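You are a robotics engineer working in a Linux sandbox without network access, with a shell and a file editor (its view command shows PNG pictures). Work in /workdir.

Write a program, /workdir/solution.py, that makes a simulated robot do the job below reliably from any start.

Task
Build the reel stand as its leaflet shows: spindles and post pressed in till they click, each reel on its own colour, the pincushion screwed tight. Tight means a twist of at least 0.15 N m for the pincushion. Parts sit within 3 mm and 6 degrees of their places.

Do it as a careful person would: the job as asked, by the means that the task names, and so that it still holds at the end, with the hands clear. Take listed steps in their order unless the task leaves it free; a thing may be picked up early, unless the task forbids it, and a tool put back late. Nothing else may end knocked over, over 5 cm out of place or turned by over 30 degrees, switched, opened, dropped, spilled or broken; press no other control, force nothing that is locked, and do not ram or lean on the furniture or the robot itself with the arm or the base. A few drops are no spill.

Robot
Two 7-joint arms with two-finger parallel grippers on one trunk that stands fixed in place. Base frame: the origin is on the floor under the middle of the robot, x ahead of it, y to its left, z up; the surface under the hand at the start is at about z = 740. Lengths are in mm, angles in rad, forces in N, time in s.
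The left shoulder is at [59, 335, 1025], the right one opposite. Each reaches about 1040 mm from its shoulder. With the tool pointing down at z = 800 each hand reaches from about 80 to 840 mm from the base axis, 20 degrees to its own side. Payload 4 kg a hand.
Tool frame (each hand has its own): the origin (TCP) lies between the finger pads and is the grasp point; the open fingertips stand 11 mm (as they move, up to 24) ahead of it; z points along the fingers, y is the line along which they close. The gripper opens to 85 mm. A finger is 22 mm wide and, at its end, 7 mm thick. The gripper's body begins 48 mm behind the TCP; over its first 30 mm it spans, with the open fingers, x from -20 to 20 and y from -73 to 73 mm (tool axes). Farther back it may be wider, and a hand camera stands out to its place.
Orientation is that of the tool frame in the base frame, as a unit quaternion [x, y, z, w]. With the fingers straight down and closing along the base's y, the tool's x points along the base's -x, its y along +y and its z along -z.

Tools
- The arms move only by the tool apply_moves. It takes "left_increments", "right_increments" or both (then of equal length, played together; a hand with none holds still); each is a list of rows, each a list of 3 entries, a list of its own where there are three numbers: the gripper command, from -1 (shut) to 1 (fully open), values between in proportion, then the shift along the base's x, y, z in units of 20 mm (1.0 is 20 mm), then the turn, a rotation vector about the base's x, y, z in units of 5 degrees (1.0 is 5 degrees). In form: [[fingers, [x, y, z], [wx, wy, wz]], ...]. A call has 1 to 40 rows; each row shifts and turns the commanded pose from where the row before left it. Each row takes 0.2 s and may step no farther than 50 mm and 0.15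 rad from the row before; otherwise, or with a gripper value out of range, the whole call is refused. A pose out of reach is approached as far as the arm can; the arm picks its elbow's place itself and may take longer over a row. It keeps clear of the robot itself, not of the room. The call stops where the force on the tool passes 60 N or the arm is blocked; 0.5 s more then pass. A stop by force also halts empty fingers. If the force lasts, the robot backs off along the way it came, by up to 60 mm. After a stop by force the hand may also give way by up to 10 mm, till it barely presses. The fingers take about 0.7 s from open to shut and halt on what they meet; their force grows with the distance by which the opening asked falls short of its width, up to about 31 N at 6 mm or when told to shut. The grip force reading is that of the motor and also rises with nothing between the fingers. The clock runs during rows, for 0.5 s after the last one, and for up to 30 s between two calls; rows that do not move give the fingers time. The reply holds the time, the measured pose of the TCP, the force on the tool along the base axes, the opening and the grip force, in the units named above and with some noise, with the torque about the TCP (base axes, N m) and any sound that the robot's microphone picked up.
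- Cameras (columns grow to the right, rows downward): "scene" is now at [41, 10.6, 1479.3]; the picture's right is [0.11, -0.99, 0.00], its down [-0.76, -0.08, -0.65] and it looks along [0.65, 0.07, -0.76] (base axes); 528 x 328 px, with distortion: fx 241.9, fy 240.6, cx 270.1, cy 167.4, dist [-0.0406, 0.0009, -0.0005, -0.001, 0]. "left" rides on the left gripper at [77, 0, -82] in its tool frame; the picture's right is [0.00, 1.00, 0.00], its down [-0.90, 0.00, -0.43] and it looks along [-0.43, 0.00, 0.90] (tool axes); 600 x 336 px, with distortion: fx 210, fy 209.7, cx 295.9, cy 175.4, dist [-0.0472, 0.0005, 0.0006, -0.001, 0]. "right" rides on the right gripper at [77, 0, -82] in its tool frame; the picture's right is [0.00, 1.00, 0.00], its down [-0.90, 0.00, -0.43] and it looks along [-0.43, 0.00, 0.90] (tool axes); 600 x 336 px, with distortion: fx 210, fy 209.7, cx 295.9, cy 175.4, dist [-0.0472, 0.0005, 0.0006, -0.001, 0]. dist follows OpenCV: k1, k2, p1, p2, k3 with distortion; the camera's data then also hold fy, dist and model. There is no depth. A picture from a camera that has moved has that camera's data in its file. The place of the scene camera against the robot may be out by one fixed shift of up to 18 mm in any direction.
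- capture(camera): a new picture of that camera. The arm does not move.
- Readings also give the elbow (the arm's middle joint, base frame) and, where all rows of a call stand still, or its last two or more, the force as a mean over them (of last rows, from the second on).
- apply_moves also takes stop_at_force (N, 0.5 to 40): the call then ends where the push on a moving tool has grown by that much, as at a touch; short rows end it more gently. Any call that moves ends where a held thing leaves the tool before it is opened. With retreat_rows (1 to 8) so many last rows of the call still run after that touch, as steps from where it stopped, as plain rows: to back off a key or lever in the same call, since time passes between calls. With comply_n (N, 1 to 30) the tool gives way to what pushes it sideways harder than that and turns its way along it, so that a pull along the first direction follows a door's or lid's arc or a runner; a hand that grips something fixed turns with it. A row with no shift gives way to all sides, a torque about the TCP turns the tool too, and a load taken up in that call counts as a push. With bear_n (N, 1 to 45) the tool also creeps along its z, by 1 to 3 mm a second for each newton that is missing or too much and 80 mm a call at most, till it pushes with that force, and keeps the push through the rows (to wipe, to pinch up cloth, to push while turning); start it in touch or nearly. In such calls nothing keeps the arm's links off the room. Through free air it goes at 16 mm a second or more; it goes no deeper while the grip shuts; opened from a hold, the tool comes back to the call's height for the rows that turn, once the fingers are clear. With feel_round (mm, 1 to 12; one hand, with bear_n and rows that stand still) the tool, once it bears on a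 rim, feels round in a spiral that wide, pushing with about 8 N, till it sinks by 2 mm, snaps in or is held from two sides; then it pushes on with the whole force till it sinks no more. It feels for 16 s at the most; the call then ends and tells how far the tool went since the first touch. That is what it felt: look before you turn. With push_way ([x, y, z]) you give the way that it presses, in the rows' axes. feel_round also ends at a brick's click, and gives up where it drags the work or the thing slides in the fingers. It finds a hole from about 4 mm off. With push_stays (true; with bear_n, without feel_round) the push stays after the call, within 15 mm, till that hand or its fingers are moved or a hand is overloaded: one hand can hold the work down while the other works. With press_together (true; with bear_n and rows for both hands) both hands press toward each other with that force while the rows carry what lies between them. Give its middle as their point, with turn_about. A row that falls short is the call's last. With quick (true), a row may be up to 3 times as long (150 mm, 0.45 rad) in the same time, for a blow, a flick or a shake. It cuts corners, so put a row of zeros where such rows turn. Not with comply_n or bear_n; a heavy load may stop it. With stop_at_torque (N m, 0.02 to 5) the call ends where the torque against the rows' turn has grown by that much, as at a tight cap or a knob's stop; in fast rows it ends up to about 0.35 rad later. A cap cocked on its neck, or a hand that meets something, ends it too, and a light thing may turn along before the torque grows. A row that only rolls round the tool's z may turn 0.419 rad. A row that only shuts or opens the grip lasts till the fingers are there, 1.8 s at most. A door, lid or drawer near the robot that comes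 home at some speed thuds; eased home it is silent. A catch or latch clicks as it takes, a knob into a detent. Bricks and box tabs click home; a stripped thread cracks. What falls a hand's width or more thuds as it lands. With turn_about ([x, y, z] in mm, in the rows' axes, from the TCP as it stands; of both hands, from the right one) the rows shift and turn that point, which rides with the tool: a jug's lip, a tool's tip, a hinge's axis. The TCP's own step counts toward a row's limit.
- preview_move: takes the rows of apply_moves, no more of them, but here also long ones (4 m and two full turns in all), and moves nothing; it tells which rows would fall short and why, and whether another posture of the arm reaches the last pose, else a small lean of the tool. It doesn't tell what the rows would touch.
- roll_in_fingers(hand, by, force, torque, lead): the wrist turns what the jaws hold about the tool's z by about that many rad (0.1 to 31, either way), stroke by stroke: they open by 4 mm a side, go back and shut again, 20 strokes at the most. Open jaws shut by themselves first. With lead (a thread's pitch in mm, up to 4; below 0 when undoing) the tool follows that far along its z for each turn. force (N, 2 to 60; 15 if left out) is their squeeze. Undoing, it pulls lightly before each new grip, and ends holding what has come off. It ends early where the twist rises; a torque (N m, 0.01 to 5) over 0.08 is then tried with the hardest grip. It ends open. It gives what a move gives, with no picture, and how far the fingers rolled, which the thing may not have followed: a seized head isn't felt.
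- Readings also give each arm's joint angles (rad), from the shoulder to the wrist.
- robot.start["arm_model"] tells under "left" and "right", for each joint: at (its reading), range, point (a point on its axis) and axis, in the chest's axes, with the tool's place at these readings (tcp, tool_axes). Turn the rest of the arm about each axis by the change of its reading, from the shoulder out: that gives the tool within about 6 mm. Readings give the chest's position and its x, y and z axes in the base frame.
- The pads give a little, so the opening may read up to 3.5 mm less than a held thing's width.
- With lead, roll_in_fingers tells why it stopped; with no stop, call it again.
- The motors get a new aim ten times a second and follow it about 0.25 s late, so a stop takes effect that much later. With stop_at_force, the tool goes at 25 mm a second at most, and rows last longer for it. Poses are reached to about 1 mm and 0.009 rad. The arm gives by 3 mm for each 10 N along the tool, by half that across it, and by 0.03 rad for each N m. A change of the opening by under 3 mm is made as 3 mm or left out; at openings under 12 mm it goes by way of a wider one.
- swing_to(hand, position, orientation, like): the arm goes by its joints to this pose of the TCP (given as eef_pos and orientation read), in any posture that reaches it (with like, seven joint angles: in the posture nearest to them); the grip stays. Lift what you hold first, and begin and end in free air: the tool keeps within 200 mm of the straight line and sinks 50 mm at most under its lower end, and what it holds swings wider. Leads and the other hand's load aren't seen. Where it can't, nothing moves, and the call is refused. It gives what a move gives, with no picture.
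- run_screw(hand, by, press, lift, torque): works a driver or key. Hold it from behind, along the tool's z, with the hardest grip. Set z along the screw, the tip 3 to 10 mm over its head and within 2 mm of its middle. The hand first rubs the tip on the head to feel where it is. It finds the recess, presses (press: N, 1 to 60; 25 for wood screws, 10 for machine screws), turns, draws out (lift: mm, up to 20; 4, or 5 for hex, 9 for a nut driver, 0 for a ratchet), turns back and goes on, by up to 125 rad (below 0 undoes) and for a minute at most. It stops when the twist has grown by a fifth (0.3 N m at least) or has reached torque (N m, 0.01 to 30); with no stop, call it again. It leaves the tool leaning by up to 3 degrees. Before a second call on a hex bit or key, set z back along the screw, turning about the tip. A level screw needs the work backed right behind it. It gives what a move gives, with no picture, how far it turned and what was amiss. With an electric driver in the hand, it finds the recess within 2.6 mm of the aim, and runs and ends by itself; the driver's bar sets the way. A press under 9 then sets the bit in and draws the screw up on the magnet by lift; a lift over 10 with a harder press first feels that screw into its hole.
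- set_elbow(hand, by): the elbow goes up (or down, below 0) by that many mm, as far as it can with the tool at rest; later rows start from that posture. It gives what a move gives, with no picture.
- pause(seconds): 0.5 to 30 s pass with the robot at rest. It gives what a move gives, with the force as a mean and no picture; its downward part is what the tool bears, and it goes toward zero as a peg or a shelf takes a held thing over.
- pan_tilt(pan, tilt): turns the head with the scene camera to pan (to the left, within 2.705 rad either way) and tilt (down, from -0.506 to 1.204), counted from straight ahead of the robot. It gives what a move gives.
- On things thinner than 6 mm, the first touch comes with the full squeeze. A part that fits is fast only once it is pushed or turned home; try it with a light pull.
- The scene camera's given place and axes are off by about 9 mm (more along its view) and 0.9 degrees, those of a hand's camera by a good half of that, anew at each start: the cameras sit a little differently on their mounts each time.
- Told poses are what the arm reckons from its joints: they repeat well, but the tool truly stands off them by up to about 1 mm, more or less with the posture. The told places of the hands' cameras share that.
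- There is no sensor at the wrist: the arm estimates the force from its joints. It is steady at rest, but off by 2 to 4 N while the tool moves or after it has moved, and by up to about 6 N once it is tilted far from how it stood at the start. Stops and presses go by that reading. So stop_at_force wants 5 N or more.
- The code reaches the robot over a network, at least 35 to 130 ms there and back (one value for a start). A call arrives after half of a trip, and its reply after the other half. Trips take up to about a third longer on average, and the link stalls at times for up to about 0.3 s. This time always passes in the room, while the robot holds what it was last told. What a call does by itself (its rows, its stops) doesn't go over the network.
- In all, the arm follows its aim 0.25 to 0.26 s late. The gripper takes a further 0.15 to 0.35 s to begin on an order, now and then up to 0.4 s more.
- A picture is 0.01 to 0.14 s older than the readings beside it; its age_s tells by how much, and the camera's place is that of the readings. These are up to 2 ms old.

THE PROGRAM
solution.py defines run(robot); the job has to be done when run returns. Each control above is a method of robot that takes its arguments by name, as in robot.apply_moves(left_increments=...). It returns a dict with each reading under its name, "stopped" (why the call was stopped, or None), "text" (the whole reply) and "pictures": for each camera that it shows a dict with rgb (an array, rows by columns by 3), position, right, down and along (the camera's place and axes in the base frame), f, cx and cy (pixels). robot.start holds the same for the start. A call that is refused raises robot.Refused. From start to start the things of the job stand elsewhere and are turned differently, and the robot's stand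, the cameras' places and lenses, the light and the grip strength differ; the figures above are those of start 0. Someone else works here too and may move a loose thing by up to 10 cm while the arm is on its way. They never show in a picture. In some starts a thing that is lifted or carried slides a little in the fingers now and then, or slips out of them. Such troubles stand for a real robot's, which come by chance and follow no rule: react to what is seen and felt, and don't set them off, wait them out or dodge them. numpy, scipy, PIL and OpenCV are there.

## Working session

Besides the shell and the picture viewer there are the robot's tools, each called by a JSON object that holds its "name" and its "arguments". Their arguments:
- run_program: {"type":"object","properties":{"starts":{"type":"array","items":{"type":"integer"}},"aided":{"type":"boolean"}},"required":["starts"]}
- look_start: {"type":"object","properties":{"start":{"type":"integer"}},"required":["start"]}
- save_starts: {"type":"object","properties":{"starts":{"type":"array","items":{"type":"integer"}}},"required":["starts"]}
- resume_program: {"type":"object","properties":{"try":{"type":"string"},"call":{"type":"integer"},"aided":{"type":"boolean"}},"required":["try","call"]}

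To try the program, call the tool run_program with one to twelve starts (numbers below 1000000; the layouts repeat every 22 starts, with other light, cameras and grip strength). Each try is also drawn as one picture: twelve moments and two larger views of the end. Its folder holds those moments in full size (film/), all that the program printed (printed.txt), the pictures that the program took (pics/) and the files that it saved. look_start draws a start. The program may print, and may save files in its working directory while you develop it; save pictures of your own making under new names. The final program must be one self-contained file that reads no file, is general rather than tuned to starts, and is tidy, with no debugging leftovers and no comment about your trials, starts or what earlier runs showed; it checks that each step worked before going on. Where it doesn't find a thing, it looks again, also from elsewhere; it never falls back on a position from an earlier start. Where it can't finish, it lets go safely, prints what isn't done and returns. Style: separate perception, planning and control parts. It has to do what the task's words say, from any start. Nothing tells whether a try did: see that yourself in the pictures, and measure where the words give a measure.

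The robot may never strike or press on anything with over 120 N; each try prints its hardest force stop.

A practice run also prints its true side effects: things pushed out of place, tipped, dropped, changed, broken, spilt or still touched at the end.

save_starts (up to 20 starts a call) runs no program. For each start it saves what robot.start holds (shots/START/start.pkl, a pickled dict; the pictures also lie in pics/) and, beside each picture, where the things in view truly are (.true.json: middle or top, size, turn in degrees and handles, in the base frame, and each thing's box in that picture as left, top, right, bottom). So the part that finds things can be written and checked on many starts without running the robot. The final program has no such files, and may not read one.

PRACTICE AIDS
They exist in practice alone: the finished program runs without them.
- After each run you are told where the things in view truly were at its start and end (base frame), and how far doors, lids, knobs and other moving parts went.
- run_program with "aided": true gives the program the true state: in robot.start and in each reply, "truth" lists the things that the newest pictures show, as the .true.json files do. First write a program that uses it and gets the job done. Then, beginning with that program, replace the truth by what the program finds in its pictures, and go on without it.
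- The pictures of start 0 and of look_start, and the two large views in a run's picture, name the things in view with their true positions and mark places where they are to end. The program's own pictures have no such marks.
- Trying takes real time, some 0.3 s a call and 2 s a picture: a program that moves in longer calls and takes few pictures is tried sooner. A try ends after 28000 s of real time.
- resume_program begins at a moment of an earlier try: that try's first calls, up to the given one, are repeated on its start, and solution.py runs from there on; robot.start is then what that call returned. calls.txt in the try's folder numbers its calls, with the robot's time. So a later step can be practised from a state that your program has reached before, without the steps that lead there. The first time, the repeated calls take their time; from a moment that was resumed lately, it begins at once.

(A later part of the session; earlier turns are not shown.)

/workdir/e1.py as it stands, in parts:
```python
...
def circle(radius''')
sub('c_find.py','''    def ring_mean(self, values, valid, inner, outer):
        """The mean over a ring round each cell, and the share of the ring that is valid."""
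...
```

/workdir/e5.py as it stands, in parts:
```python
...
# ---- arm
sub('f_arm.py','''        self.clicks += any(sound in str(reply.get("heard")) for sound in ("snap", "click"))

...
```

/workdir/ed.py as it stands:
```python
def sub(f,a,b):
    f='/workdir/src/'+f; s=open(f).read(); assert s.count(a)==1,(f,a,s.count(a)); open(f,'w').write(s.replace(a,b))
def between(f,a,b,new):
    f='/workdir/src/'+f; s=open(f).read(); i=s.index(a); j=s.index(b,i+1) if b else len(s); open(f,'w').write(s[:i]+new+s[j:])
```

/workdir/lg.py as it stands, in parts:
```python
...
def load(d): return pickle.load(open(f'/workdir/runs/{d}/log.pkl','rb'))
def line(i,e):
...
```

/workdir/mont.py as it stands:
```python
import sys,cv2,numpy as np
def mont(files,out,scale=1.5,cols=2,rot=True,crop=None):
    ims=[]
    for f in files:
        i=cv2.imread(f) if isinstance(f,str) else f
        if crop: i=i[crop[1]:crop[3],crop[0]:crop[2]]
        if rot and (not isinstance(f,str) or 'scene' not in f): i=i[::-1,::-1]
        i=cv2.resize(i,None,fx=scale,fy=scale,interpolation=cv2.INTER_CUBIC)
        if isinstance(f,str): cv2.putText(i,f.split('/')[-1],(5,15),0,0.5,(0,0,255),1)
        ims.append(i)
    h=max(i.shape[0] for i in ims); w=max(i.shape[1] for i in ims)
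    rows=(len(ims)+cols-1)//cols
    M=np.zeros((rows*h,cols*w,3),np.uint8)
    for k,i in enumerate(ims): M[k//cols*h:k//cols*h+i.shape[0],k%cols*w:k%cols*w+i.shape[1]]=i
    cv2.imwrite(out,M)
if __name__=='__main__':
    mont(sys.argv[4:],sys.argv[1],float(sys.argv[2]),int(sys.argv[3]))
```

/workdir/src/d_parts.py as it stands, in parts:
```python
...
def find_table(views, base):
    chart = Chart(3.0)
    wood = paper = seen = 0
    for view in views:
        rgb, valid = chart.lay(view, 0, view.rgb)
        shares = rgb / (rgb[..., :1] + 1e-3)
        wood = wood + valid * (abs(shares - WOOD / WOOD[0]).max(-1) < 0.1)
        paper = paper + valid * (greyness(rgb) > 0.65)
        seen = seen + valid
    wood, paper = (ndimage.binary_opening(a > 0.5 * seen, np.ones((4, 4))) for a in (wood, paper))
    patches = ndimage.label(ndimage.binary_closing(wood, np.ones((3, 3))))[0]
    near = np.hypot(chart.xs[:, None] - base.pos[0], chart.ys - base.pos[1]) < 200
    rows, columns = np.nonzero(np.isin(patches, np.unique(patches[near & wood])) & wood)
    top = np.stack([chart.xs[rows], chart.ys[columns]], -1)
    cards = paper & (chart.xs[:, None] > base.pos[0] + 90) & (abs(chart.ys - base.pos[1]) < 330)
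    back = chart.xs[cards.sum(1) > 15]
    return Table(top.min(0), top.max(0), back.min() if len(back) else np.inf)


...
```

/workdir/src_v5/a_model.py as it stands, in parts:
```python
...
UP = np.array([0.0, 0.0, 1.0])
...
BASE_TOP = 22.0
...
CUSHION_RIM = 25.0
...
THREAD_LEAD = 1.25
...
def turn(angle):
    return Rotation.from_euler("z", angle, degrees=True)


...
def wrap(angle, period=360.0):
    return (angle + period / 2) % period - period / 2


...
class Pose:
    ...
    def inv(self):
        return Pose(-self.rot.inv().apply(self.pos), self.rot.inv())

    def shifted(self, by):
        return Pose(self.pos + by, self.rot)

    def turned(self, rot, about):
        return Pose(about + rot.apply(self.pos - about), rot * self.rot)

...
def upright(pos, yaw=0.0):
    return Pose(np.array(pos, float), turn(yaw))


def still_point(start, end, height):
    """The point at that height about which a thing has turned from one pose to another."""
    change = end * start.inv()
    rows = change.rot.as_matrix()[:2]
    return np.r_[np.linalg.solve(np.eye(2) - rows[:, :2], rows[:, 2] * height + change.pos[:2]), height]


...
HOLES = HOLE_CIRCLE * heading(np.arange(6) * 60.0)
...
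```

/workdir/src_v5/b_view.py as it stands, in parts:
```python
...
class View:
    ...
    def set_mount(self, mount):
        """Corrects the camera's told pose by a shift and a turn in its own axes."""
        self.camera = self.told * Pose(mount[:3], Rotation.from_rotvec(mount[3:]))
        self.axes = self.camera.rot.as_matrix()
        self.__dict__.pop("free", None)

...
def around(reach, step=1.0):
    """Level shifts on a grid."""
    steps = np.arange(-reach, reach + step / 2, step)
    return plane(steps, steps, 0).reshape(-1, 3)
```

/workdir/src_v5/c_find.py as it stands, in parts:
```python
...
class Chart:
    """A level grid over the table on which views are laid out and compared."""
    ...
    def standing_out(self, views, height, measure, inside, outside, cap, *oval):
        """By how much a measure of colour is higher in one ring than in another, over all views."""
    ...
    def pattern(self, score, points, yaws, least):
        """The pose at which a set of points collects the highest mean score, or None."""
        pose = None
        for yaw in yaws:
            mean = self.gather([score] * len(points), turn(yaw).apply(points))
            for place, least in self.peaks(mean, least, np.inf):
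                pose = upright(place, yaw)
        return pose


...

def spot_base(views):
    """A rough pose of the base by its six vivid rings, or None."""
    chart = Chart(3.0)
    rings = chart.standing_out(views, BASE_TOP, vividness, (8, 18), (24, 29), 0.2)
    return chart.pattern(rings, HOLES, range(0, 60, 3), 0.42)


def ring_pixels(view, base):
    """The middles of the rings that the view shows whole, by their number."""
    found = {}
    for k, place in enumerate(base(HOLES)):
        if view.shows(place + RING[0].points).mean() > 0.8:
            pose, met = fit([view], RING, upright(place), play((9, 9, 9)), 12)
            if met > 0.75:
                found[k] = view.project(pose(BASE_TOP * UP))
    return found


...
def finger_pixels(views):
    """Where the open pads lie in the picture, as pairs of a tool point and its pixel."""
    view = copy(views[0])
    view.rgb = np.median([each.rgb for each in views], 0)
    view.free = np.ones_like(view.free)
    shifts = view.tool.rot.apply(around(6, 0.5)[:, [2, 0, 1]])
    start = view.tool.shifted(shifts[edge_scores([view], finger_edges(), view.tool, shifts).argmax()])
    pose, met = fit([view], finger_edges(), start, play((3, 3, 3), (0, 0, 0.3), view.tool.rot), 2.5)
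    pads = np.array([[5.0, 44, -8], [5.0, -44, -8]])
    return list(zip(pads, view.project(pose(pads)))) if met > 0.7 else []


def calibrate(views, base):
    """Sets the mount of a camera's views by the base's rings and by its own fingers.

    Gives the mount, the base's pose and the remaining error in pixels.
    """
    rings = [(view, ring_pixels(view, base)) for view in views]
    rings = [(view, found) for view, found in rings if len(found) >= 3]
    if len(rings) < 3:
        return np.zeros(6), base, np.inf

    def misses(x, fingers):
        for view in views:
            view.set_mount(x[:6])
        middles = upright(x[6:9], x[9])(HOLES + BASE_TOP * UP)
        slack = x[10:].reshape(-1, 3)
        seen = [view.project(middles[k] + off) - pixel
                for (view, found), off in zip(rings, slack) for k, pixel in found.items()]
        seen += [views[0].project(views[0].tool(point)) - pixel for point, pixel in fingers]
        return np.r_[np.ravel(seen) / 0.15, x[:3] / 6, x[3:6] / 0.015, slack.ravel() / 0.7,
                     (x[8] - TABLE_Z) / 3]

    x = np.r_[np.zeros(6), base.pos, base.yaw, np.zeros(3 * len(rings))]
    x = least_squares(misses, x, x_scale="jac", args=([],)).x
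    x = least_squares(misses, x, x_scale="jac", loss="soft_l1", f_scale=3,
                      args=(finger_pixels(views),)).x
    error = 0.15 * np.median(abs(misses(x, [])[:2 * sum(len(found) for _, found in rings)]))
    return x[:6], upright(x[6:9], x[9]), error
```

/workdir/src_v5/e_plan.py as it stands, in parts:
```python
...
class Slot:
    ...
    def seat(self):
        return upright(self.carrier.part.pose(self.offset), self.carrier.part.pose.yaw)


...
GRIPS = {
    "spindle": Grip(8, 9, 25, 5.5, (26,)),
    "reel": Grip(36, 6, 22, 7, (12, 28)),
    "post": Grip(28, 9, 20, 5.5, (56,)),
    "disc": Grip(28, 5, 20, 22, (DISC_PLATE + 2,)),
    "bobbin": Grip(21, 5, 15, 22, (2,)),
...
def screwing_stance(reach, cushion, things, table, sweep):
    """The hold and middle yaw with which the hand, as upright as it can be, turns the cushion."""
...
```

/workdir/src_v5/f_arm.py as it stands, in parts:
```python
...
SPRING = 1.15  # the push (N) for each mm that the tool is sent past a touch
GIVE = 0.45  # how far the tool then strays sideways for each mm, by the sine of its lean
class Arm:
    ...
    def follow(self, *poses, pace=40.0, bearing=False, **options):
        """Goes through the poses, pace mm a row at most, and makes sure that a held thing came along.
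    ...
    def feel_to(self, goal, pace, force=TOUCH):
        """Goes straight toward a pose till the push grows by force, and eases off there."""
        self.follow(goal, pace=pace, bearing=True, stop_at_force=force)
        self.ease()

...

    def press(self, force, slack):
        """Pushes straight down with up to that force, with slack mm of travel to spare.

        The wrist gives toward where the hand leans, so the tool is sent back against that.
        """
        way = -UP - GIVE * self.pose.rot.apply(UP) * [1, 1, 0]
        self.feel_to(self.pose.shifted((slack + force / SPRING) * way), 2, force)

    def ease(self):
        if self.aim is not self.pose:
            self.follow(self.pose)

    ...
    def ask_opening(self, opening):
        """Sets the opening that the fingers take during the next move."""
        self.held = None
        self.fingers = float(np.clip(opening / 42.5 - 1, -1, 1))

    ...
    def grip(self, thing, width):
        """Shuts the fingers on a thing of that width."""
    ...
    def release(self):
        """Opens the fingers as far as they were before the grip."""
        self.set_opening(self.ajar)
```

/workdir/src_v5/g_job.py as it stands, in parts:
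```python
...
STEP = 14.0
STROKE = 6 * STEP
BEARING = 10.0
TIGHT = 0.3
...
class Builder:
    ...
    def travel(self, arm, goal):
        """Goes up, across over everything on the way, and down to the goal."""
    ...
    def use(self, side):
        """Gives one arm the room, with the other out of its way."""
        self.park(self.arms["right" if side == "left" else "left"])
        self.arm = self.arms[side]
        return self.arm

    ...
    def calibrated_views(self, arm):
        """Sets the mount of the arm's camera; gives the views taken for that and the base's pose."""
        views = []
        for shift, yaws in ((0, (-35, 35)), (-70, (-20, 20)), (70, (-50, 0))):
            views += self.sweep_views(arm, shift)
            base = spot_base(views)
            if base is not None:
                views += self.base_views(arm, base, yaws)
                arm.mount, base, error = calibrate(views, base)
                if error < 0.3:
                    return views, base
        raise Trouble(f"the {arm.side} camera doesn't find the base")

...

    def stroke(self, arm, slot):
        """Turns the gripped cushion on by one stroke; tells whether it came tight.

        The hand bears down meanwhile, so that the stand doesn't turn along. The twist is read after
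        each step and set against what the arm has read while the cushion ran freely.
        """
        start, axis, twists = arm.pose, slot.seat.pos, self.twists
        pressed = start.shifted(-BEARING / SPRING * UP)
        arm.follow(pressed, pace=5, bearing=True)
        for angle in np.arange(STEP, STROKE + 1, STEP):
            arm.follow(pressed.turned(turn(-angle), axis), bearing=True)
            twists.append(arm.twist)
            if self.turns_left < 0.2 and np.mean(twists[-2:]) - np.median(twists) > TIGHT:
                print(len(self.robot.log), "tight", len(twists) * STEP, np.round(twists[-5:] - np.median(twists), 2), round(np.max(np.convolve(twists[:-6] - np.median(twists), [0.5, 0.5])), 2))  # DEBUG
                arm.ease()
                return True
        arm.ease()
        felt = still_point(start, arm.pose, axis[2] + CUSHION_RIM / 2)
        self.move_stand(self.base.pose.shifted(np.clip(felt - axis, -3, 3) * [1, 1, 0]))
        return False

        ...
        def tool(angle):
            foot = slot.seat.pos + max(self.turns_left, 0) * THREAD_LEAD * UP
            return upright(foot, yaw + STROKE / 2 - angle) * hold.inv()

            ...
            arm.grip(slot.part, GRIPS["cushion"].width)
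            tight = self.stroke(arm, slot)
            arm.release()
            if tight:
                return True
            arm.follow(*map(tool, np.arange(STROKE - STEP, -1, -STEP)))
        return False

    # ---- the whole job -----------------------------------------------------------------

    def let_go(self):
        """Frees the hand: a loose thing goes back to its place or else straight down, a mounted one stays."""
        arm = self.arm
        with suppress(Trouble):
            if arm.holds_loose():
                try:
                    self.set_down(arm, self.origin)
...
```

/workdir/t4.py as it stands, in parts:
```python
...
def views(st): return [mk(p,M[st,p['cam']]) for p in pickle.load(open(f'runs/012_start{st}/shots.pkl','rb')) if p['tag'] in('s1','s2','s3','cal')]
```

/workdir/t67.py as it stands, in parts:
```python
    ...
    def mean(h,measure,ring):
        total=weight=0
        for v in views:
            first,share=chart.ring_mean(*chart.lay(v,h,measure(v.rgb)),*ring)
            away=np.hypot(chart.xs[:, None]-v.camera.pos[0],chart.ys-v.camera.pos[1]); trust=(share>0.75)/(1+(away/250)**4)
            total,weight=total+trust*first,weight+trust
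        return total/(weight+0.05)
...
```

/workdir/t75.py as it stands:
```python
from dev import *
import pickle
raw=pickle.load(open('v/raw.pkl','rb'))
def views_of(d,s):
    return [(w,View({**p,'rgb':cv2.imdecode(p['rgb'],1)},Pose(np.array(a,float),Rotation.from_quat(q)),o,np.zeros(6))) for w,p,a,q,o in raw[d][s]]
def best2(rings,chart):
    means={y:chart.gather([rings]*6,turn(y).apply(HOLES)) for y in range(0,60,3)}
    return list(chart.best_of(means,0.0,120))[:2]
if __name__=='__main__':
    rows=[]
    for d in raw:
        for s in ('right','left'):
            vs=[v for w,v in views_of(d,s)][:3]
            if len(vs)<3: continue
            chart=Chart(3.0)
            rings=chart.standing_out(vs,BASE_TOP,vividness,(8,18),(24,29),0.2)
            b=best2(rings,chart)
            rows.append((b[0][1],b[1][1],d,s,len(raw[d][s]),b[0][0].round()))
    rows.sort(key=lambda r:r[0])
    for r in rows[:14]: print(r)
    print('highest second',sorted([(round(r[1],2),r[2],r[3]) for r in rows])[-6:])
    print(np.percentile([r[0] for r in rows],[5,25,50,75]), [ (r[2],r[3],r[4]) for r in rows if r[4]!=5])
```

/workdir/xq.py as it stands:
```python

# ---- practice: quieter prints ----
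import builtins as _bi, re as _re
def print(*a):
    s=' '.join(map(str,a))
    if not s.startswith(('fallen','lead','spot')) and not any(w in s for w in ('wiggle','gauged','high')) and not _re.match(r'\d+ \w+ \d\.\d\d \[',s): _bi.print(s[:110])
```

```bash
cd /workdir && python - <<'E'
import lg,numpy as np
from scipy.spatial.transform import Rotation
L=lg.load('061_start6607')
first=[i for i,e in enumerate(L) if 'tighten' in e[3]][0]
print(first,len(L))
for i in range(first-30,first+14): print(lg.line(i,L[i])[:170])
row=[]
for i in range(first,len(L)):
    n,kw,r,w=L[i]
    if n=='capture': print('capture',i); continue
    side='left' if 'left_increments' in kw else 'right'
    if 'stroke>follow' in w: row.append(r)
    if 'release' in w and row:
        print(i,side,np.round(row[1][side+'_eef_pos'],1),np.round(row[-1][side+'_eef_pos'],1),'tw',[round(x[side+'_torque'][2],2) for x in row],'F',np.round(row[-1][side+'_ft_force'],0),row[-1][side+'_gripper_width']); row=[]
E
```

```text
396 750
366 t564 r 5  p806.5,-369.0,942.7 y-3 F0.9,1.0,3.5 w20.8   put>insert>start_on_seat>aim>travel>rise>move
367 t567 r 10  p662.8,-17.7,942.2 y28 F0.5,-1.0,0.2 w20.8   put>insert>start_on_seat>aim>travel>move
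368 t567 r 1  p662.3,-16.7,938.0 y28 F2.0,0.0,2.5 w20.8   put>insert>start_on_seat>aim>travel>move
369 capture right put>insert>start_on_seat>aim>look
370 t569 r 4 [6.0] p662.3,-16.0,918.8 y27 F0.3,0.6,3.4 w20.8   put>insert>start_on_seat>approach>feel_to
371 t573 r 15 [6.0] p660.4,-15.5,896.4 y28 F1.4,0.1,2.2 w20.8   put>insert>start_on_seat>feel_to
372 t574 r 2 [6.0] p660.9,-15.2,893.5 y28 F0.3,0.6,4.6 w20.8   put>insert>slide_home>feel_down>feel_to
373 t575 r 1  p660.5,-15.6,892.5 y28 F-0.3,-0.5,1.4 w31.2   put>release>set_opening
374 t576 r 3  p659.9,-16.1,936.8 y28 F0.9,0.5,0.1 w31.2   put>rise>move
375 capture right put>sits>look
376 t578 r 5  p732.4,-177.9,932.3 y13 F2.1,0.9,0.3 w54.5   take>seize>travel>move
377 t580 r 5  p731.8,-176.8,822.6 y13 F0.6,-0.6,1.0 w54.5   take>seize>travel>move
378 capture right take>seize>confirm>look
379 t581 r 1  p731.9,-178.9,821.1 y13 F-0.7,1.3,2.9 w54.5   take>seize>move
380 t584 r 10 [6.0] p732.4,-178.9,770.8 y13 F0.6,-0.2,3.0 w54.5   take>seize>feel_to
381 capture right take>seize>confirm>look
382 t585 r 1  p732.4,-178.8,771.1 y13 F-0.3,0.0,2.1 w44.5   take>seize>grip>set_opening
383 t587 r 3  p731.5,-179.0,797.2 y13 F0.4,0.1,2.1 w44.5   take>rise>move
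384 t588 r 5  p731.5,-179.1,944.3 y13 F0.7,1.6,0.2 w44.5   put>insert>start_on_seat>aim>travel>rise>move
385 t590 r 5  p704.1,-16.2,948.0 y42 F1.2,1.3,1.2 w44.5   put>insert>start_on_seat>aim>travel>move
386 capture right put>insert>start_on_seat>aim>look
387 t592 r 5 [6.0] p702.4,-16.1,927.2 y41 F0.8,-1.1,2.3 w44.5   put>insert>start_on_seat>approach>feel_to
388 t594 r 15 [6.0] p702.6,-16.3,917.8 y41 F0.8,-1.8,1.9 w44.5 STOP  put>insert>start_on_seat>feel_to
389 t596 r 7  p701.7,-14.0,917.4 y11 F-4.2,-2.8,5.6 w44.5   put>insert>start_on_seat>catch_thread
390 t597 r 1  p701.6,-14.1,917.4 y11 F-1.3,-1.0,3.3 w44.5   put>insert>start_on_seat>catch_thread>ease
391 t598 r 2  p701.5,-14.2,917.5 y11 F0.9,0.4,-5.4 w44.5   put>insert>start_on_seat>catch_thread>is_held_down
392 t599 r 1  p701.6,-14.1,917.4 y11 F-1.2,-0.6,-1.5 w44.5   put>insert>start_on_seat>catch_thread>is_held_down
393 t600 r 1  p702.0,-13.8,916.9 y11 F-0.2,-0.1,3.2 w54.5   put>release>set_opening
394 t602 r 5  p701.8,-13.3,990.4 y11 F1.7,-0.6,0.2 w54.5   put>rise>move
395 capture right put>sits>look
396 t604 r 8  p704.8,-19.1,969.0 y68 F-0.9,0.6,1.8 w54.5   tighten>travel>move
397 t605 r 1  p704.5,-16.6,962.5 y68 F-0.1,0.1,2.4 w54.5   tighten>travel>move
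398 t608 r 9 [6.0] p704.9,-18.4,917.4 y68 F1.2,0.1,2.3 w54.5   tighten>feel_to
399 t610 r 1  p704.7,-18.0,918.6 y68 F0.8,-0.1,4.9 w44.8   tighten>grip>set_opening
400 t610 r 2  p704.9,-17.9,918.5 y68 F-2.3,-1.0,13.2 w44.8   tighten>stroke
401 t612 r 2  p703.9,-17.4,918.5 y55 F-3.9,-3.2,12.2 w44.8   tighten>stroke
402 t612 r 2  p702.8,-16.4,918.3 y41 F-2.4,-2.3,12.7 w44.8   tighten>stroke
403 t614 r 2  p701.9,-15.4,918.2 y27 F-3.9,-1.8,13.7 w44.8   tighten>stroke
404 t614 r 2  p701.7,-14.0,918.3 y13 F-3.6,-2.5,11.6 w44.8   tighten>stroke
405 t616 r 2  p701.5,-12.6,918.3 y-1 F-2.9,-4.0,12.5 w44.8   tighten>stroke
406 t616 r 2  p702.0,-11.1,918.3 y-16 F-3.2,-4.0,13.2 w44.8   tighten>stroke
407 t617 r 1  p701.9,-11.3,918.3 y-16 F0.0,-1.9,5.3 w44.8   tighten>stroke>ease
408 t618 r 1  p702.3,-11.0,917.6 y-16 F0.5,-1.5,0.4 w54.5   tighten>release>set_opening
409 t621 r 12  p705.0,-18.7,917.9 y69 F-0.4,0.7,2.3 w54.5   tighten
408 right [703.9 -17.4 918.5] [702.  -11.1 918.3] tw [0.35, 0.46, 0.32, 0.26, 0.29, 0.28, 0.43] F [-3. -4. 13.] 44.8
419 right [703.5 -17.6 919. ] [701.  -11.1 918.7] tw [0.35, 0.21, 0.28, 0.31, 0.21, 0.35, 0.28] F [-6. -3. 14.] 44.5
430 right [703.7 -17.4 917.3] [701.9 -11.1 917.4] tw [0.21, 0.39, 0.26, 0.36, 0.32, 0.25, 0.22] F [-5. -3. 10.] 43.5
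441 right [703.9 -17.6 917.2] [701.4 -10.9 916.9] tw [0.4, 0.26, 0.28, 0.29, 0.41, 0.32, 0.33] F [-2. -4. 11.] 43.5
452 right [703.9 -17.  916.5] [702.1 -11.4 916.2] tw [0.24, 0.23, 0.46, 0.32, 0.37, 0.36, 0.31] F [-2. -3. 11.] 44.5
463 right [703.8 -17.6 916.7] [701.6 -10.9 916.4] tw [0.25, 0.31, 0.24, 0.26, 0.35, 0.35, 0.33] F [-5. -4. 12.] 44.8
474 right [704.5 -16.7 915.7] [702.5 -10.9 915.2] tw [0.26, 0.37, 0.37, 0.33, 0.36, 0.27, 0.08] F [-5. -3. 10.] 44.5
485 right [704.5 -17.1 916.4] [701.9 -11.  915.7] tw [0.15, 0.21, 0.36, 0.23, 0.4, 0.37, 0.18] F [-3. -3. 12.] 44.0
496 right [703.8 -17.6 916.3] [701.5 -10.7 915.9] tw [0.27, 0.39, 0.39, 0.39, 0.38, 0.47, 0.4] F [-2. -5. 12.] 43.2
507 right [704.2 -17.3 915.5] [701.9 -10.8 915.1] tw [0.18, 0.41, 0.34, 0.25, 0.25, 0.36, 0.35] F [-6. -4. 13.] 44.0
518 right [704.5 -17.4 914.7] [702.2 -10.4 914.4] tw [0.27, 0.42, 0.36, 0.33, 0.47, 0.28, 0.23] F [-8. -2. 12.] 44.5
529 right [704.9 -16.7 913.9] [702.9  -9.7 913.7] tw [0.23, 0.31, 0.38, 0.32, 0.23, 0.32, 0.21] F [-6. -2. 11.] 44.5
540 right [705.5 -15.6 914.3] [703.7  -8.1 914. ] tw [0.41, 0.39, 0.43, 0.32, 0.26, 0.29, 0.34] F [-7. -1. 12.] 44.0
551 right [706.5 -13.9 914.1] [705.3  -6.2 913.8] tw [0.23, 0.34, 0.33, 0.42, 0.31, 0.45, 0.36] F [-10.   1.  13.] 43.2
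562 right [707.9 -13.4 914. ] [705.9  -5.5 913.7] tw [0.35, 0.43, 0.38, 0.5, 0.28, 0.32, 0.3] F [-8.  2. 12.] 44.0
573 right [712.9 -11.9 912.9] [710.6  -7.  912.2] tw [0.43, 0.36, 0.19, 0.34, 0.39, 0.26, 0.39] F [-2.  4. 10.] 43.2
584 right [712.2 -13.2 912.5] [708.8  -1.3 912. ] tw [0.19, 0.42, 0.32, 0.2, 0.34, 0.33, 0.34] F [-6.  3. 10.] 44.5
595 right [716.4  -7.  912.2] [715.1  -0.9 912.3] tw [0.24, 0.32, 0.43, 0.23, 0.23, 0.33, 0.42] F [-8.  2.  9.] 43.2
606 right [719.8  -6.  913.6] [718.    1.3 913.2] tw [0.31, 0.4, 0.31, 0.14, 0.41, 0.16, 0.42] F [-3.  6. 10.] 43.2
617 right [719.8  -6.5 911.5] [717.7   6.  912. ] tw [0.33, 0.42, 0.35, 0.44, 0.43, 0.36, 0.38] F [-6.  4. 12.] 43.2
628 right [724.9  -1.5 912.2] [723.5   8.4 913.2] tw [0.23, 0.45, 0.36, 0.5, 0.37, 0.46, 0.54] F [-1.  6. 12.] 43.2
639 right [727.7  -2.9 912.4] [726.2  11.6 913.6] tw [0.41, 0.32, 0.49, 0.51, 0.42, 0.49, 0.49] F [-0.  7. 12.] 43.2
650 right [729.9  -1.2 910.7] [727.1  16.  911.9] tw [0.38, 0.45, 0.38, 0.29, 0.48, 0.32, 0.43] F [1. 8. 8.] 42.0
661 right [734.6   2.5 910.9] [727.4  18.6 911.3] tw [0.21, 0.3, 0.43, 0.4, 0.38, 0.51, 0.6] F [1. 5. 9.] 43.2
672 right [736.    6.9 910.8] [731.5  21.4 910.6] tw [0.28, 0.27, 0.39, 0.33, 0.53, 0.56, 0.48] F [-1.  4.  9.] 44.5
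683 right [738.5  10.  910.9] [736.3  23.3 910.9] tw [0.33, 0.46, 0.28, 0.19, 0.32, 0.41, 0.48] F [-4.  2.  9.] 44.5
694 right [741.6  14.1 911.1] [740.6  25.5 910.7] tw [0.3, 0.24, 0.33, 0.28, 0.3, 0.33, 0.34] F [-6.  4.  9.] 43.5
705 right [744.2  16.8 910. ] [743.7  28.1 909.9] tw [0.26, 0.31, 0.33, 0.45, 0.46, 0.35, 0.44] F [-6.  1. 10.] 43.2
716 right [748.7  21.1 910.9] [748.3  30.5 910. ] tw [0.24, 0.35, 0.48, 0.35, 0.28, 0.39, 0.28] F [-2.  5.  9.] 44.5
727 right [751.6  21.  910.5] [748.1  31.8 909.9] tw [0.1, 0.44, 0.39, 0.43, 0.52, 0.35, 0.49] F [-2.  6. 10.] 44.5
738 right [752.7  25.1 910.4] [751.8  33.5 911.1] tw [0.34, 0.31, 0.44, 0.25, 0.26, 0.37, 0.16] F [-7.  1. 12.] 43.2
746 right [754.9  22.2 910.3] [752.7  24.7 910. ] tw [0.34, 0.3, 0.67, 1.02] F [-2. -2.  9.] 44.0
```

```bash
cd /workdir && grep -n "still_point" src_v*/g_job.py | head; cat > t80.py <<'E'
from dev import *
import lg,os
np.set_printoptions(precision=1)
def P(r,s): return Pose(np.array(r[s+'_eef_pos'],float),Rotation.from_quat(r[s+'_orientation']))
for d in sorted(os.listdir('runs')):
    if not os.path.exists(f'runs/{d}/log.pkl') or int(d[:3])<int(sys.argv[1]): continue
    L=lg.load(d); felt=[];F=[];lean=None;side=None;tw=[]
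    for i,(n,kw,r,w) in enumerate(L):
        if 'tighten' not in w or n=='capture' or 'refused' in r: continue
        side='left' if 'left_increments' in kw else 'right'
        if 'grip>' in w: start=P(r,side); lean=180-start.tilt; fs=[]
        if 'stroke>follow' in w: fs.append(r[side+'_ft_force']); tw.append(r[side+'_torque'][2])
        if 'stroke>ease' in w and len(fs)==7:
            felt.append(still_point(start,P(r,side),start.pos[2]-5)[:2]); F.append(np.mean(fs,0))
    if len(felt)<10: continue
    felt=np.array(felt);F=np.array(F)
    print(d,side[0],len(felt),'lean',round(lean),'f0',felt[0].round(),'drift',(felt[[len(felt)//3,2*len(felt)//3,-1]]-felt[0]).ravel(),'F',F.mean(0),'max',np.hypot(*F[:,:2].T).max().round(1),'tw',round(np.median(tw),2),round(np.std(tw[:-5]),2))
E
python t80.py 57
```

```text
src_v3/g_job.py:470:        felt = still_point(start, arm.pose, axis[2] + CUSHION_RIM / 2)
src_v4/g_job.py:498:        felt = still_point(start, arm.pose, axis[2] + CUSHION_RIM / 2)
src_v5/g_job.py:497:        felt = still_point(start, arm.pose, axis[2] + CUSHION_RIM / 2)
057_start5500 r 25 lean 20 f0 [717.   2.] drift [0.5 0.1 1.3 0.4 1.7 0.5] F [-4.8 -3.4  9.8] max 8.4 tw -0.03 0.09
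057_start5501 r 25 lean 15 f0 [696.   0.] drift [0.1 0.2 0.8 0.7 1.1 0.9] F [-3.7 -2.8  9.7] max 7.1 tw 0.06 0.07
057_start5502 r 25 lean 15 f0 [704. -73.] drift [0.5 0.  0.9 0.1 1.4 0.3] F [-3.2 -2.  11.3] max 5.0 tw 0.0 0.07
057_start5503 r 25 lean 20 f0 [706.   1.] drift [0.7 0.4 1.2 0.6 1.5 0.7] F [-3.4 -2.4 10.9] max 6.6 tw 0.08 0.1
057_start5504 r 25 lean 15 f0 [731. -98.] drift [ 0.2 -0.1  0.8  0.2  1.   0.4] F [-4.7 -1.4 10.3] max 6.5 tw -0.02 0.07
057_start5505 r 25 lean 25 f0 [719.  16.] drift [0.6 0.7 1.  1.1 1.5 1.5] F [-4.6 -3.   8.9] max 7.1 tw 0.02 0.11
057_start5506 r 25 lean 30 f0 [691. 111.] drift [0.3 0.3 0.9 0.7 1.  0.7] F [-3.3 -1.1 11. ] max 6.0 tw -0.12 0.11
057_start5507 r 25 lean 15 f0 [704.  -9.] drift [ 0.7 -0.2  1.1  0.3  1.6  0.1] F [-3.9 -2.2 11.4] max 6.6 tw -0.04 0.09
057_start5508 r 25 lean 20 f0 [705. -10.] drift [1.  0.4 1.7 1.1 3.5 0.4] F [-5.9 -3.3 11. ] max 8.8 tw -0.04 0.1
057_start5509 r 25 lean 20 f0 [694.  41.] drift [ 0.8 -0.1  1.1  0.5  1.5  0.9] F [-4.5 -3.8 10.3] max 8.8 tw -0.03 0.11
057_start5511 r 25 lean 30 f0 [716.  83.] drift [0.5 0.2 0.8 0.5 1.4 0.5] F [-2.6 -1.8  7.9] max 5.7 tw 0.08 0.08
061_start6600 r 25 lean 20 f0 [715.   0.] drift [0.6 0.4 1.4 0.6 1.3 0.9] F [-4.8 -1.5  9.1] max 7.0 tw -0.02 0.07
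061_start6602 r 25 lean 15 f0 [703. -69.] drift [0.4 0.1 0.9 0.6 1.  0.6] F [-3.8 -1.9  9.9] max 5.5 tw 0.07 0.09
061_start6603 r 25 lean 20 f0 [705.   0.] drift [0.7 0.  1.3 0.5 1.8 0.6] F [-4.  -1.3  8. ] max 7.7 tw -0.02 0.09
061_start6604 r 25 lean 15 f0 [727. -97.] drift [0.6 0.2 0.8 0.1 1.3 0.1] F [-2.9 -0.6 10.5] max 3.9 tw 0.06 0.06
061_start6605 r 25 lean 25 f0 [720.  13.] drift [0.1 0.4 0.8 0.7 1.  0.8] F [-4.7 -3.3  8.5] max 8.5 tw 0.05 0.08
061_start6606 r 25 lean 30 f0 [691. 109.] drift [0.6 0.4 0.9 0.7 1.1 1. ] F [-4.7 -5.2  8.7] max 9.2 tw 0.05 0.11
061_start6607 r 31 lean 20 f0 [707. -13.] drift [ 1.2  0.4 26.8 15.4 50.3 40.5] F [-5.8 -0.7 11.3] max 8.8 tw 0.34 0.09
061_start6608 r 25 lean 15 f0 [707. -11.] drift [0.5 0.  1.1 0.4 1.3 0.2] F [-3.  -2.8  9.5] max 5.9 tw 0.14 0.07
061_start6609 r 25 lean 20 f0 [694.  39.] drift [0.6 0.7 1.1 0.9 1.6 1. ] F [-3.5 -3.8  8.9] max 7.1 tw 0.11 0.08
061_start6610 r 25 lean 15 f0 [638. -45.] drift [0.7 0.  1.3 0.  2.1 0.4] F [-4.5 -2.8 11.8] max 8.1 tw 0.04 0.08
061_start6619 r 25 lean 15 f0 [ 731. -116.] drift [1.1 0.2 1.2 0.2 1.6 0.5] F [-3.  -0.3  9.7] max 5.5 tw -0.03 0.09
```

```bash
cd /workdir && cp -r src src_v6 && sed -n 222,240p src/d_parts.py && cat ed.py resume.py && grep -n "def screwing_stance" -A22 src/e_plan.py
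```

```text
DBG = None  # DEBUG
def overlap(thing, other):
    return other.distance(thing.middle if thing.lies else thing.pose(8 * UP)) < 0.6 * thing.radius


def find_rack(views):
    """The block that holds the spindles, found by its row of holes, or None."""
    chart = Chart(2.0)
    holes = chart.standing_out(views, RACK_TOP, blueness, (8, 16), (0, 4), 0.25)
    pose = chart.pattern(holes, RACK_HOLES, range(-90, 90, 1), 0.45)
    if pose is None:
        return None
    rack = Thing("rack", pose)
    rack.pose, met = settle(nearest_views(views, rack.top, 3), rack, 4)
    return rack if met > SURE else None


def sub(f,a,b):
    f='/workdir/src/'+f; s=open(f).read(); assert s.count(a)==1,(f,a,s.count(a)); open(f,'w').write(s.replace(a,b))
def between(f,a,b,new):
    f='/workdir/src/'+f; s=open(f).read(); i=s.index(a); j=s.index(b,i+1) if b else len(s); open(f,'w').write(s[:i]+new+s[j:])
"""resume.py RUN CALL [extra.py]: writes a solution.py that goes on from that call with the current sources."""
import sys,pickle,os,io,contextlib,base64,subprocess
from replay import *
d,n=sys.argv[1],int(sys.argv[2]); f=f'/workdir/runs/{d}/snap{n}.pkl'
if not os.path.exists(f):
    m=module(d); fake=Fake(load(d),n+1); b=m.Builder(fake)
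    with contextlib.redirect_stdout(io.StringIO()):
        try: b.build()
        except End: pass
    assert fake.i==n+1,fake.i
    b.robot=None
    for a in b.arms.values(): a.robot=None
    pickle.dump(b,open(f,'wb'))
subprocess.run('./build.sh bare',shell=True)
stub=f'''
import pickle as _p, io as _io, base64 as _b
class _U(_p.Unpickler):
    def find_class(s,m,n): return (_B if n=='Builder' else globals()[n]) if m=='sol' else super().find_class(m,n)
_B=Builder
def _make(robot):
    b=_U(_io.BytesIO(_b.b64decode({base64.b64encode(open(f,'rb').read())!r}))).load()
    b.robot=robot
    for a in b.arms.values(): a.robot=robot
    def build():
        todo=[s for s in b.slots if not s.home]
        if b.arm.held and not todo[0].part:
            try: b.put(b.arm,todo[0])
            except Trouble as t: print(t); b.let_go(); b.look_again(todo[0].kind,0)
        for s in todo[:_N]: b.fill(s)
    b.build=build
    return b
_N=99
_run0=run
def run(robot):
    global Builder
    globals()['_Builder']=Builder; Builder=_make
    try: _run0(robot)
    finally: Builder=_B
'''
extra=open(sys.argv[3]).read() if len(sys.argv)>3 else ''
open('solution.py','a').write(stub+extra+open('rec.py').read())
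198:def screwing_stance(reach, cushion, things, table, sweep):
199-    """The hold and middle yaw with which the hand, as upright as it can be, turns the cushion."""
200-    others = [other for other in things if other is not cushion]
201-    stances = []
202-    for pitch in PITCHES:
203-        hold = nominal_hold("cushion", pitch, GRIPS["cushion"].heights[0])
204-        cost, yaw = best_stance(reach, "cushion", cushion.pose, hold, others, table, 60, sweep)
205-        stances.append((cost + (pitch / 15) ** 2, hold, yaw))
206-    return min(stances, key=lambda stance: stance[0])[1:]
207-
208-
209-def pressing_pose(reach, top):
210-    """The tool's pose, as upright as the arm reaches, with its shut fingertips on a point."""
211-    for pitch in range(0, 31, 5):
212-        rot = hand_turn(reach.bearing(top), pitch)
213-        tool = Pose(top + rot.apply([pitch / 8, 0, -24]), rot)
214-        if reach.margin(tool.shifted(20 * UP)) > 0:
215-            break
216-    return tool
217-
218-
219-def safe_height(start, goal, hang, things):
220-    """The tool's height at which all that hangs from it passes over the things on the way."""
```

```bash
cd /workdir && python - <<'E'
from ed import *
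sub('c_find.py','''        """The pose at which a set of points collects the highest mean score, or None."""''','''        """The pose at which a set of points collects the highest mean score, or None; and the score to beat."""''')
sub('c_find.py','''                pose = upright(place, yaw)
        return pose
''','''                pose = upright(place, yaw)
        return pose, least
''')
sub('d_parts.py','pose = chart.pattern(','pose, _ = chart.pattern(')
between('c_find.py','def spot_base','def ring_pixels','''def set_mounts(views, mount):
    for view in views:
        view.set_mount(mount)


def spot_base(views):
    """A rough mount of the views' camera and, by its six vivid rings, a rough pose of the base or None.

    A camera sits off most along its view, and that changes the size of the pattern.
    """
    chart, best, least = Chart(3.0), (np.zeros(6), None), 0.35
    for along in range(-24, 25, 8):
        mount = np.r_[along * UP, np.zeros(3)]
        set_mounts(views, mount)
        rings = chart.standing_out(views, BASE_TOP, vividness, (8, 18), (24, 29), 0.2)
        pose, least = chart.pattern(rings, HOLES, range(0, 60, 3), least)
        if pose:
            best = mount, pose
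    return best


''')
sub('c_find.py','def calibrate(views, base):','def calibrate(views, mount, base):')
sub('c_find.py','''    """Sets the mount of a camera's views by the base's rings and by its own fingers.

    Gives the mount, the base's pose and the remaining error in pixels.
    """
''','''    """Refines the mount of a camera's views by the base's rings and by its own fingers.

    Gives the mount, the base's pose and the remaining error in pixels.
    """
    set_mounts(views, mount)
''')
sub('c_find.py','''        for view in views:
            view.set_mount(x[:6])
''','''        set_mounts(views, x[:6])
''')
sub('c_find.py','x[:3] / 6, x[3:6]','x[:3] / (5, 5, 9), x[3:6]')
sub('c_find.py','x = np.r_[np.zeros(6), base.pos','x = np.r_[mount, base.pos')
sub('g_job.py','''            base = spot_base(views)
''','''            mount, base = spot_base(views)
''')
sub('g_job.py','calibrate(views, base)','calibrate(views, mount, base)')
E
cat > t81.py <<'E'
from t75 import *
ref=pickle.load(open('v/mounts.pkl','rb'))
rng=np.random.default_rng(int(sys.argv[1]))
keys=list(ref)[::-1][int(sys.argv[1])%2::2]
np.set_printoptions(precision=2)
bad=0;E=[]
for d,s in keys:
    m0,p0,y0,_=ref[d,s]
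    want=np.r_[rng.normal(0,1,3)*(7,7,14),np.radians(rng.normal(0,0.7,3))]
    want[2]=np.clip(want[2],-30,30)
    vs=[v for w,v in views_of(d,s)]
    vs=vs[:5] if len(vs)==5 else [vs[k] for k in (0,1,2,5,8)]
    for v in vs:
        v.set_mount(m0); v.told=v.camera*Pose(want[:3],Rotation.from_rotvec(want[3:])).inv(); v.set_mount(np.zeros(6))
    m,b=spot_base(vs[:3])
    if b is None: print('none',d,s,want[:3],np.degrees(want[3:])); continue
    m2,b2,e=calibrate(vs,m,b)
    err=np.r_[m2[:3]-want[:3],np.degrees(m2[3:]-want[3:]),b2.pos-p0,wrap(b2.yaw-y0,60)]
    E.append(err)
    if e>0.1 or abs(err[:3]).max()>0.7 or abs(err[6:]).max()>0.5: print(d,s,'want',want[:3],np.degrees(want[3:]),'m',m[2],'spot',b.pos-p0,'e',round(e,2),err)
print(len(E),np.median(np.abs(E),0))
E
(python t81.py 0 > o1.txt & python t81.py 1 > o2.txt; wait); cat o1.txt o2.txt
```

```text
048_start34 left want [-2.67 17.87 -4.54] [-0.85  0.14 -0.03] m -16.0 spot [ 24.16 -16.42  -0.39] e 0.03 [ 1.1  -2.89  0.85  0.05  0.   -0.03  3.22 -1.13 -0.51  0.02]
044_start3315 left want [-9.63 13.99 13.26] [-0.27 -0.57 -0.68] m 16.0 spot [ 11.78 -14.58  -0.58] e 0.02 [ 2.16 -4.68 -0.85 -0.05  0.02  0.05  3.94 -2.63  1.07 -0.05]
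90 [0.02 0.02 0.01 0.01 0.01 0.01 0.05 0.04 0.04 0.01]
058_start5520 right want [ 10.67 -10.67 -30.  ] [ 0.43  1.78 -0.7 ] m -16.0 spot [-14.32  13.68   0.16] e 0.03 [-1.95  4.28  1.52 -0.01  0.02 -0.07 -4.68  2.03 -1.68  0.1 ]
040_start1256 right want [-11.16  10.78  30.  ] [-0.54  0.04  0.98] m 24.0 spot [13.23 -5.43 -0.09] e 0.02 [ 0.22 -1.95 -1.97 -0.07 -0.02 -0.21  0.91  0.2   2.05  0.21]
040_start1155 right want [-10.37 -13.93 -18.16] [-0.4  -0.4   0.43] m -24.0 spot [-11.79 -11.51  -0.79] e 0.04 [ 2.17  4.03  2.5   0.01 -0.01 -0.15 -4.5  -2.33 -2.55  0.16]
90 [0.02 0.02 0.01 0.01 0.01 0.01 0.04 0.03 0.04 0.01]
```

```bash
cd /workdir && python - <<'E'
from ed import *
sub('c_find.py','around(6, 0.5)[:, [2, 0, 1]]','around(12, 0.5)[:, [2, 0, 1]]')
E
(python t81.py 0 > o1.txt & python t81.py 1 > o2.txt; wait); cat o1.txt o2.txt
```

```text
048_start34 left want [-2.67 17.87 -4.54] [-0.85  0.14 -0.03] m -16.0 spot [ 24.16 -16.42  -0.39] e 0.03 [ 1.1  -2.89  0.85  0.05  0.   -0.03  3.22 -1.13 -0.51  0.02]
044_start3315 left want [-9.63 13.99 13.26] [-0.27 -0.57 -0.68] m 16.0 spot [ 11.78 -14.58  -0.58] e 0.02 [ 2.16 -4.68 -0.85 -0.05  0.02  0.05  3.94 -2.63  1.07 -0.05]
90 [0.02 0.02 0.01 0.01 0.01 0.01 0.05 0.04 0.04 0.01]
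058_start5520 right want [ 10.67 -10.67 -30.  ] [ 0.43  1.78 -0.7 ] m -16.0 spot [-14.32  13.68   0.16] e 0.03 [-1.95  4.28  1.52 -0.01  0.02 -0.07 -4.68  2.03 -1.68  0.1 ]
040_start1256 right want [-11.16  10.78  30.  ] [-0.54  0.04  0.98] m 24.0 spot [13.23 -5.43 -0.09] e 0.02 [ 0.22 -1.95 -1.97 -0.07 -0.02 -0.21  0.91  0.2   2.05  0.21]
040_start1155 right want [-10.37 -13.93 -18.16] [-0.4  -0.4   0.43] m -24.0 spot [-11.79 -11.51  -0.79] e 0.04 [ 2.17  4.03  2.5   0.01 -0.01 -0.15 -4.5  -2.33 -2.55  0.16]
90 [0.02 0.02 0.01 0.01 0.01 0.01 0.04 0.03 0.04 0.01]
```

```bash
cd /workdir && cat > t82.py <<'E'
from t75 import *
import dev
ref=pickle.load(open('v/mounts.pkl','rb'))
np.set_printoptions(precision=2)
_fit=dev.fit
def fit2(views,edges,pose,*a,**k):
    p,met=_fit(views,edges,pose,*a,**k)
    if len(edges)==10: print('  fingers',round(met,2),'start',(views[0].tool.inv()*pose).pos,'end',(views[0].tool.inv()*p).pos)
    return p,met
dev.fit=fit2
for d,s,w in (('048_start34','left',[-2.67,17.87,-4.54,-0.85,0.14,-0.03]),('044_start3315','left',[-9.63,13.99,13.26,-0.27,-0.57,-0.68]),('058_start5520','right',[10.67,-10.67,-30,0.43,1.78,-0.7]),('040_start1155','right',[-10.37,-13.93,-18.16,-0.4,-0.4,0.43])):
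    m0,p0,y0,_=ref[d,s]; want=np.r_[w[:3],np.radians(w[3:])]
    vs=[v for w,v in views_of(d,s)]
    for v in vs:
        v.set_mount(m0); v.told=v.camera*Pose(want[:3],Rotation.from_rotvec(want[3:])).inv(); v.set_mount(np.zeros(6))
    m,b=spot_base(vs[:3])
    m2,b2,e=calibrate(vs,m,b); print(d,m2[:3]-want[:3],e)
    m2,b2,e=calibrate(vs,m2,b2); print(d,m2[:3]-want[:3],e)
E
python t82.py
```

```text
  fingers 0.48 start [0.  2.5 7. ] end [2.23 1.93 4.38]
048_start34 [ 1.1  -2.88  0.86] 0.030001210162211578
  fingers 0.91 start [ 0.   0.5 -0.5] end [0.3  0.42 0.43]
048_start34 [ 0.02  0.03 -0.02] 0.019459669533759442
  fingers 0.54 start [0.  5.5 8. ] end [3.85 3.09 2.64]
044_start3315 [ 2.15 -4.7  -0.85] 0.025310523895001324
  fingers 0.97 start [ 0.  -0.5 -0.5] end [ 2.16  0.37 -0.28]
044_start3315 [-0.02 -0.02  0.01] 0.020764349796650095
  fingers 0.5 start [ 0.   1.5 -9. ] end [ 0.49  1.7  -8.91]
058_start5520 [-1.99  4.31  1.53] 0.023659206645220365
  fingers 0.93 start [ 0.  -0.5  1. ] end [-1.51 -0.61  2.86]
058_start5520 [ 0.02 -0.01  0.01] 0.028208088002443787
  fingers 0.5 start [ 0.   6.  -6.5] end [ 0.48  6.29 -7.95]
040_start1155 [2.16 4.11 2.48] 0.03385909395045417
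  fingers 0.93 start [0.  0.  1.5] end [-1.51 -0.3   2.59]
040_start1155 [-0.01  0.    0.  ] 0.028775053503380832
```

```bash
cd /workdir && python - <<'E'
from ed import *
sub('c_find.py','around(12, 0.5)[:, [2, 0, 1]]','around(8, 0.5)[:, [2, 0, 1]]')
sub('g_job.py','''                arm.mount, base, error = calibrate(views, mount, base)
                if error < 0.3:
''','''                mount, base, _ = calibrate(views, mount, base)
                arm.mount, base, error = calibrate(views, mount, base)
                if error < 0.3:
''')
E
cat > t81.py <<'E'
from t75 import *
import dev
ref=pickle.load(open('v/mounts.pkl','rb'))
rng=np.random.default_rng(int(sys.argv[1]))
keys=list(ref)[::-1][int(sys.argv[1])%2::2]
np.set_printoptions(precision=2)
_fit=dev.fit; mets=[]; rm=[]
def fit2(views,edges,pose,*a,**k):
    p,met=_fit(views,edges,pose,*a,**k)
    (mets if len(edges)==10 else rm).append(met)
    return p,met
dev.fit=fit2
bad=0;E=[];FM=[];RM=[]
for d,s in keys:
    m0,p0,y0,_=ref[d,s]
    want=np.r_[rng.normal(0,1,3)*(7,7,14),np.radians(rng.normal(0,0.7,3))]
    want[2]=np.clip(want[2],-30,30)
    vs=[v for w,v in views_of(d,s)]
    vs=vs[:5] if len(vs)==5 else [vs[k] for k in (0,1,2,5,8)]
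    for v in vs:
        v.set_mount(m0); v.told=v.camera*Pose(want[:3],Rotation.from_rotvec(want[3:])).inv(); v.set_mount(np.zeros(6))
    m,b=spot_base(vs[:3])
    if b is None: print('none',d,s,want[:3],np.degrees(want[3:])); continue
    m2,b2,e=calibrate(vs,m,b); rm.clear()
    m2,b2,e=calibrate(vs,m2,b2); FM.append(round(mets[-1],2)); RM.append(round(np.mean(np.array(rm)>0.75),2))
    err=np.r_[m2[:3]-want[:3],np.degrees(m2[3:]-want[3:]),b2.pos-p0,wrap(b2.yaw-y0,60)]
    E.append(err)
    if e>0.1 or abs(err[:3]).max()>0.7 or abs(err[6:]).max()>0.5: print(d,s,'want',want[:3],np.degrees(want[3:]),'m',m[2],'spot',b.pos-p0,'e',round(e,2),err)
print(len(E),np.median(np.abs(E),0),'fingers',sorted(FM)[:6],'rings',sorted(RM)[:6])
E
(python t81.py 0 > o1.txt & python t81.py 1 > o2.txt; wait); cat o1.txt o2.txt
```

```text
90 [0.01 0.02 0.01 0.01 0.   0.01 0.03 0.02 0.03 0.01] fingers [0.87, 0.88, 0.89, 0.89, 0.89, 0.89] rings [np.float64(0.87), np.float64(0.87), np.float64(0.87), np.float64(0.87), np.float64(0.9), np.float64(0.93)]
040_start1256 right want [-11.16  10.78  30.  ] [-0.54  0.04  0.98] m 24.0 spot [13.23 -5.43 -0.09] e 0.02 [ 0.21 -2.03 -1.99 -0.08 -0.01 -0.21  0.91  0.21  2.03  0.21]
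90 [0.01 0.01 0.01 0.01 0.01 0.01 0.03 0.03 0.02 0.01] fingers [0.45, 0.9, 0.9, 0.9, 0.91, 0.91] rings [np.float64(0.9), np.float64(0.9), np.float64(0.93), np.float64(0.93), np.float64(0.97), np.float64(0.97)]
```

```bash
cd /workdir && python - <<'E'
from ed import *
sub('f_arm.py','''    def press(self, force, slack):
        """Pushes straight down with up to that force, with slack mm of travel to spare.

        The wrist gives toward where the hand leans, so the tool is sent back against that.
        """
        way = -UP - GIVE * self.pose.rot.apply(UP) * [1, 1, 0]
        self.feel_to(self.pose.shifted((slack + force / SPRING) * way), 2, force)
''','''    def pushing(self, force, slack=0.0):
        """Where to send the tool for a push straight down, with slack mm of travel to spare.

        The wrist gives toward where the hand leans, so the tool is sent back against that.
        """
        way = -UP - GIVE * self.pose.rot.apply(UP) * [1, 1, 0]
        return self.pose.shifted((slack + force / SPRING) * way)

    def press(self, force, slack):
        self.feel_to(self.pushing(force, slack), 2, force)
''')
between('g_job.py','    def stroke(self, arm, slot):','    # ---- the whole job','''    def stroke(self, arm, axis):
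        """Turns the gripped cushion on by one stroke; tells whether it came tight.

        The hand bears down meanwhile, so that the stand doesn't turn along. The twist is read after
        each step and set against what the arm has read while the cushion ran freely.
        """
        pressed, twists, tight = arm.pushing(BEARING), self.twists, False
        arm.follow(pressed, pace=5, bearing=True)
        for angle in np.arange(STEP, STROKE + 1, STEP):
            arm.follow(pressed.turned(turn(-angle), axis), bearing=True)
            twists.append(arm.twist)
            tight = self.turns_left < 0.2 and np.mean(twists[-2:]) - np.median(twists) > TIGHT
            if tight:
                print(len(self.robot.log), "tight", len(twists) * STEP, np.round(twists[-5:] - np.median(twists), 2), round(np.max(np.convolve(twists[:-6] - np.median(twists), [0.5, 0.5])), 2))  # DEBUG
                break
        arm.ease()
        return tight

    def tighten(self, slot):
        """Turns the cushion down its thread, stroke by stroke; tells whether it came tight.

        The axis of the strokes follows the one that is felt, but stays near the one that was seen.
        """
        arm = self.use(slot.side)
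        hold, yaw = screwing_stance(arm.reach, slot.part, self.things, self.table, STROKE / 2)
        axis = seen = slot.seat.pos

        def tool(angle):
            foot = axis + max(self.turns_left, 0) * THREAD_LEAD * UP
            return upright(foot, yaw + STROKE / 2 - angle) * hold.inv()

        arm.ask_opening(GRIPS["cushion"].opening)
        self.travel(arm, tool(0).shifted(45 * UP))
        arm.feel_to(tool(0), 5)
        while self.turns_left > -3:
            arm.grip(slot.part, GRIPS["cushion"].width)
            start = arm.pose
            if self.stroke(arm, axis):
                arm.release()
                return True
            felt = still_point(start, arm.pose, seen[2] + CUSHION_RIM / 2)
            axis = seen + np.clip(felt - seen, -2, 2) * [1, 1, 0]
            print("felt", np.round(felt - seen, 1)[:2]) if len(self.twists) in (6, 144) else 0  # DEBUG
            arm.release()
            arm.follow(*map(tool, np.arange(STROKE - STEP, -1, -STEP)))
        return False

''')
E
./build.sh xq.py
```

```text
2268 solution.py
```

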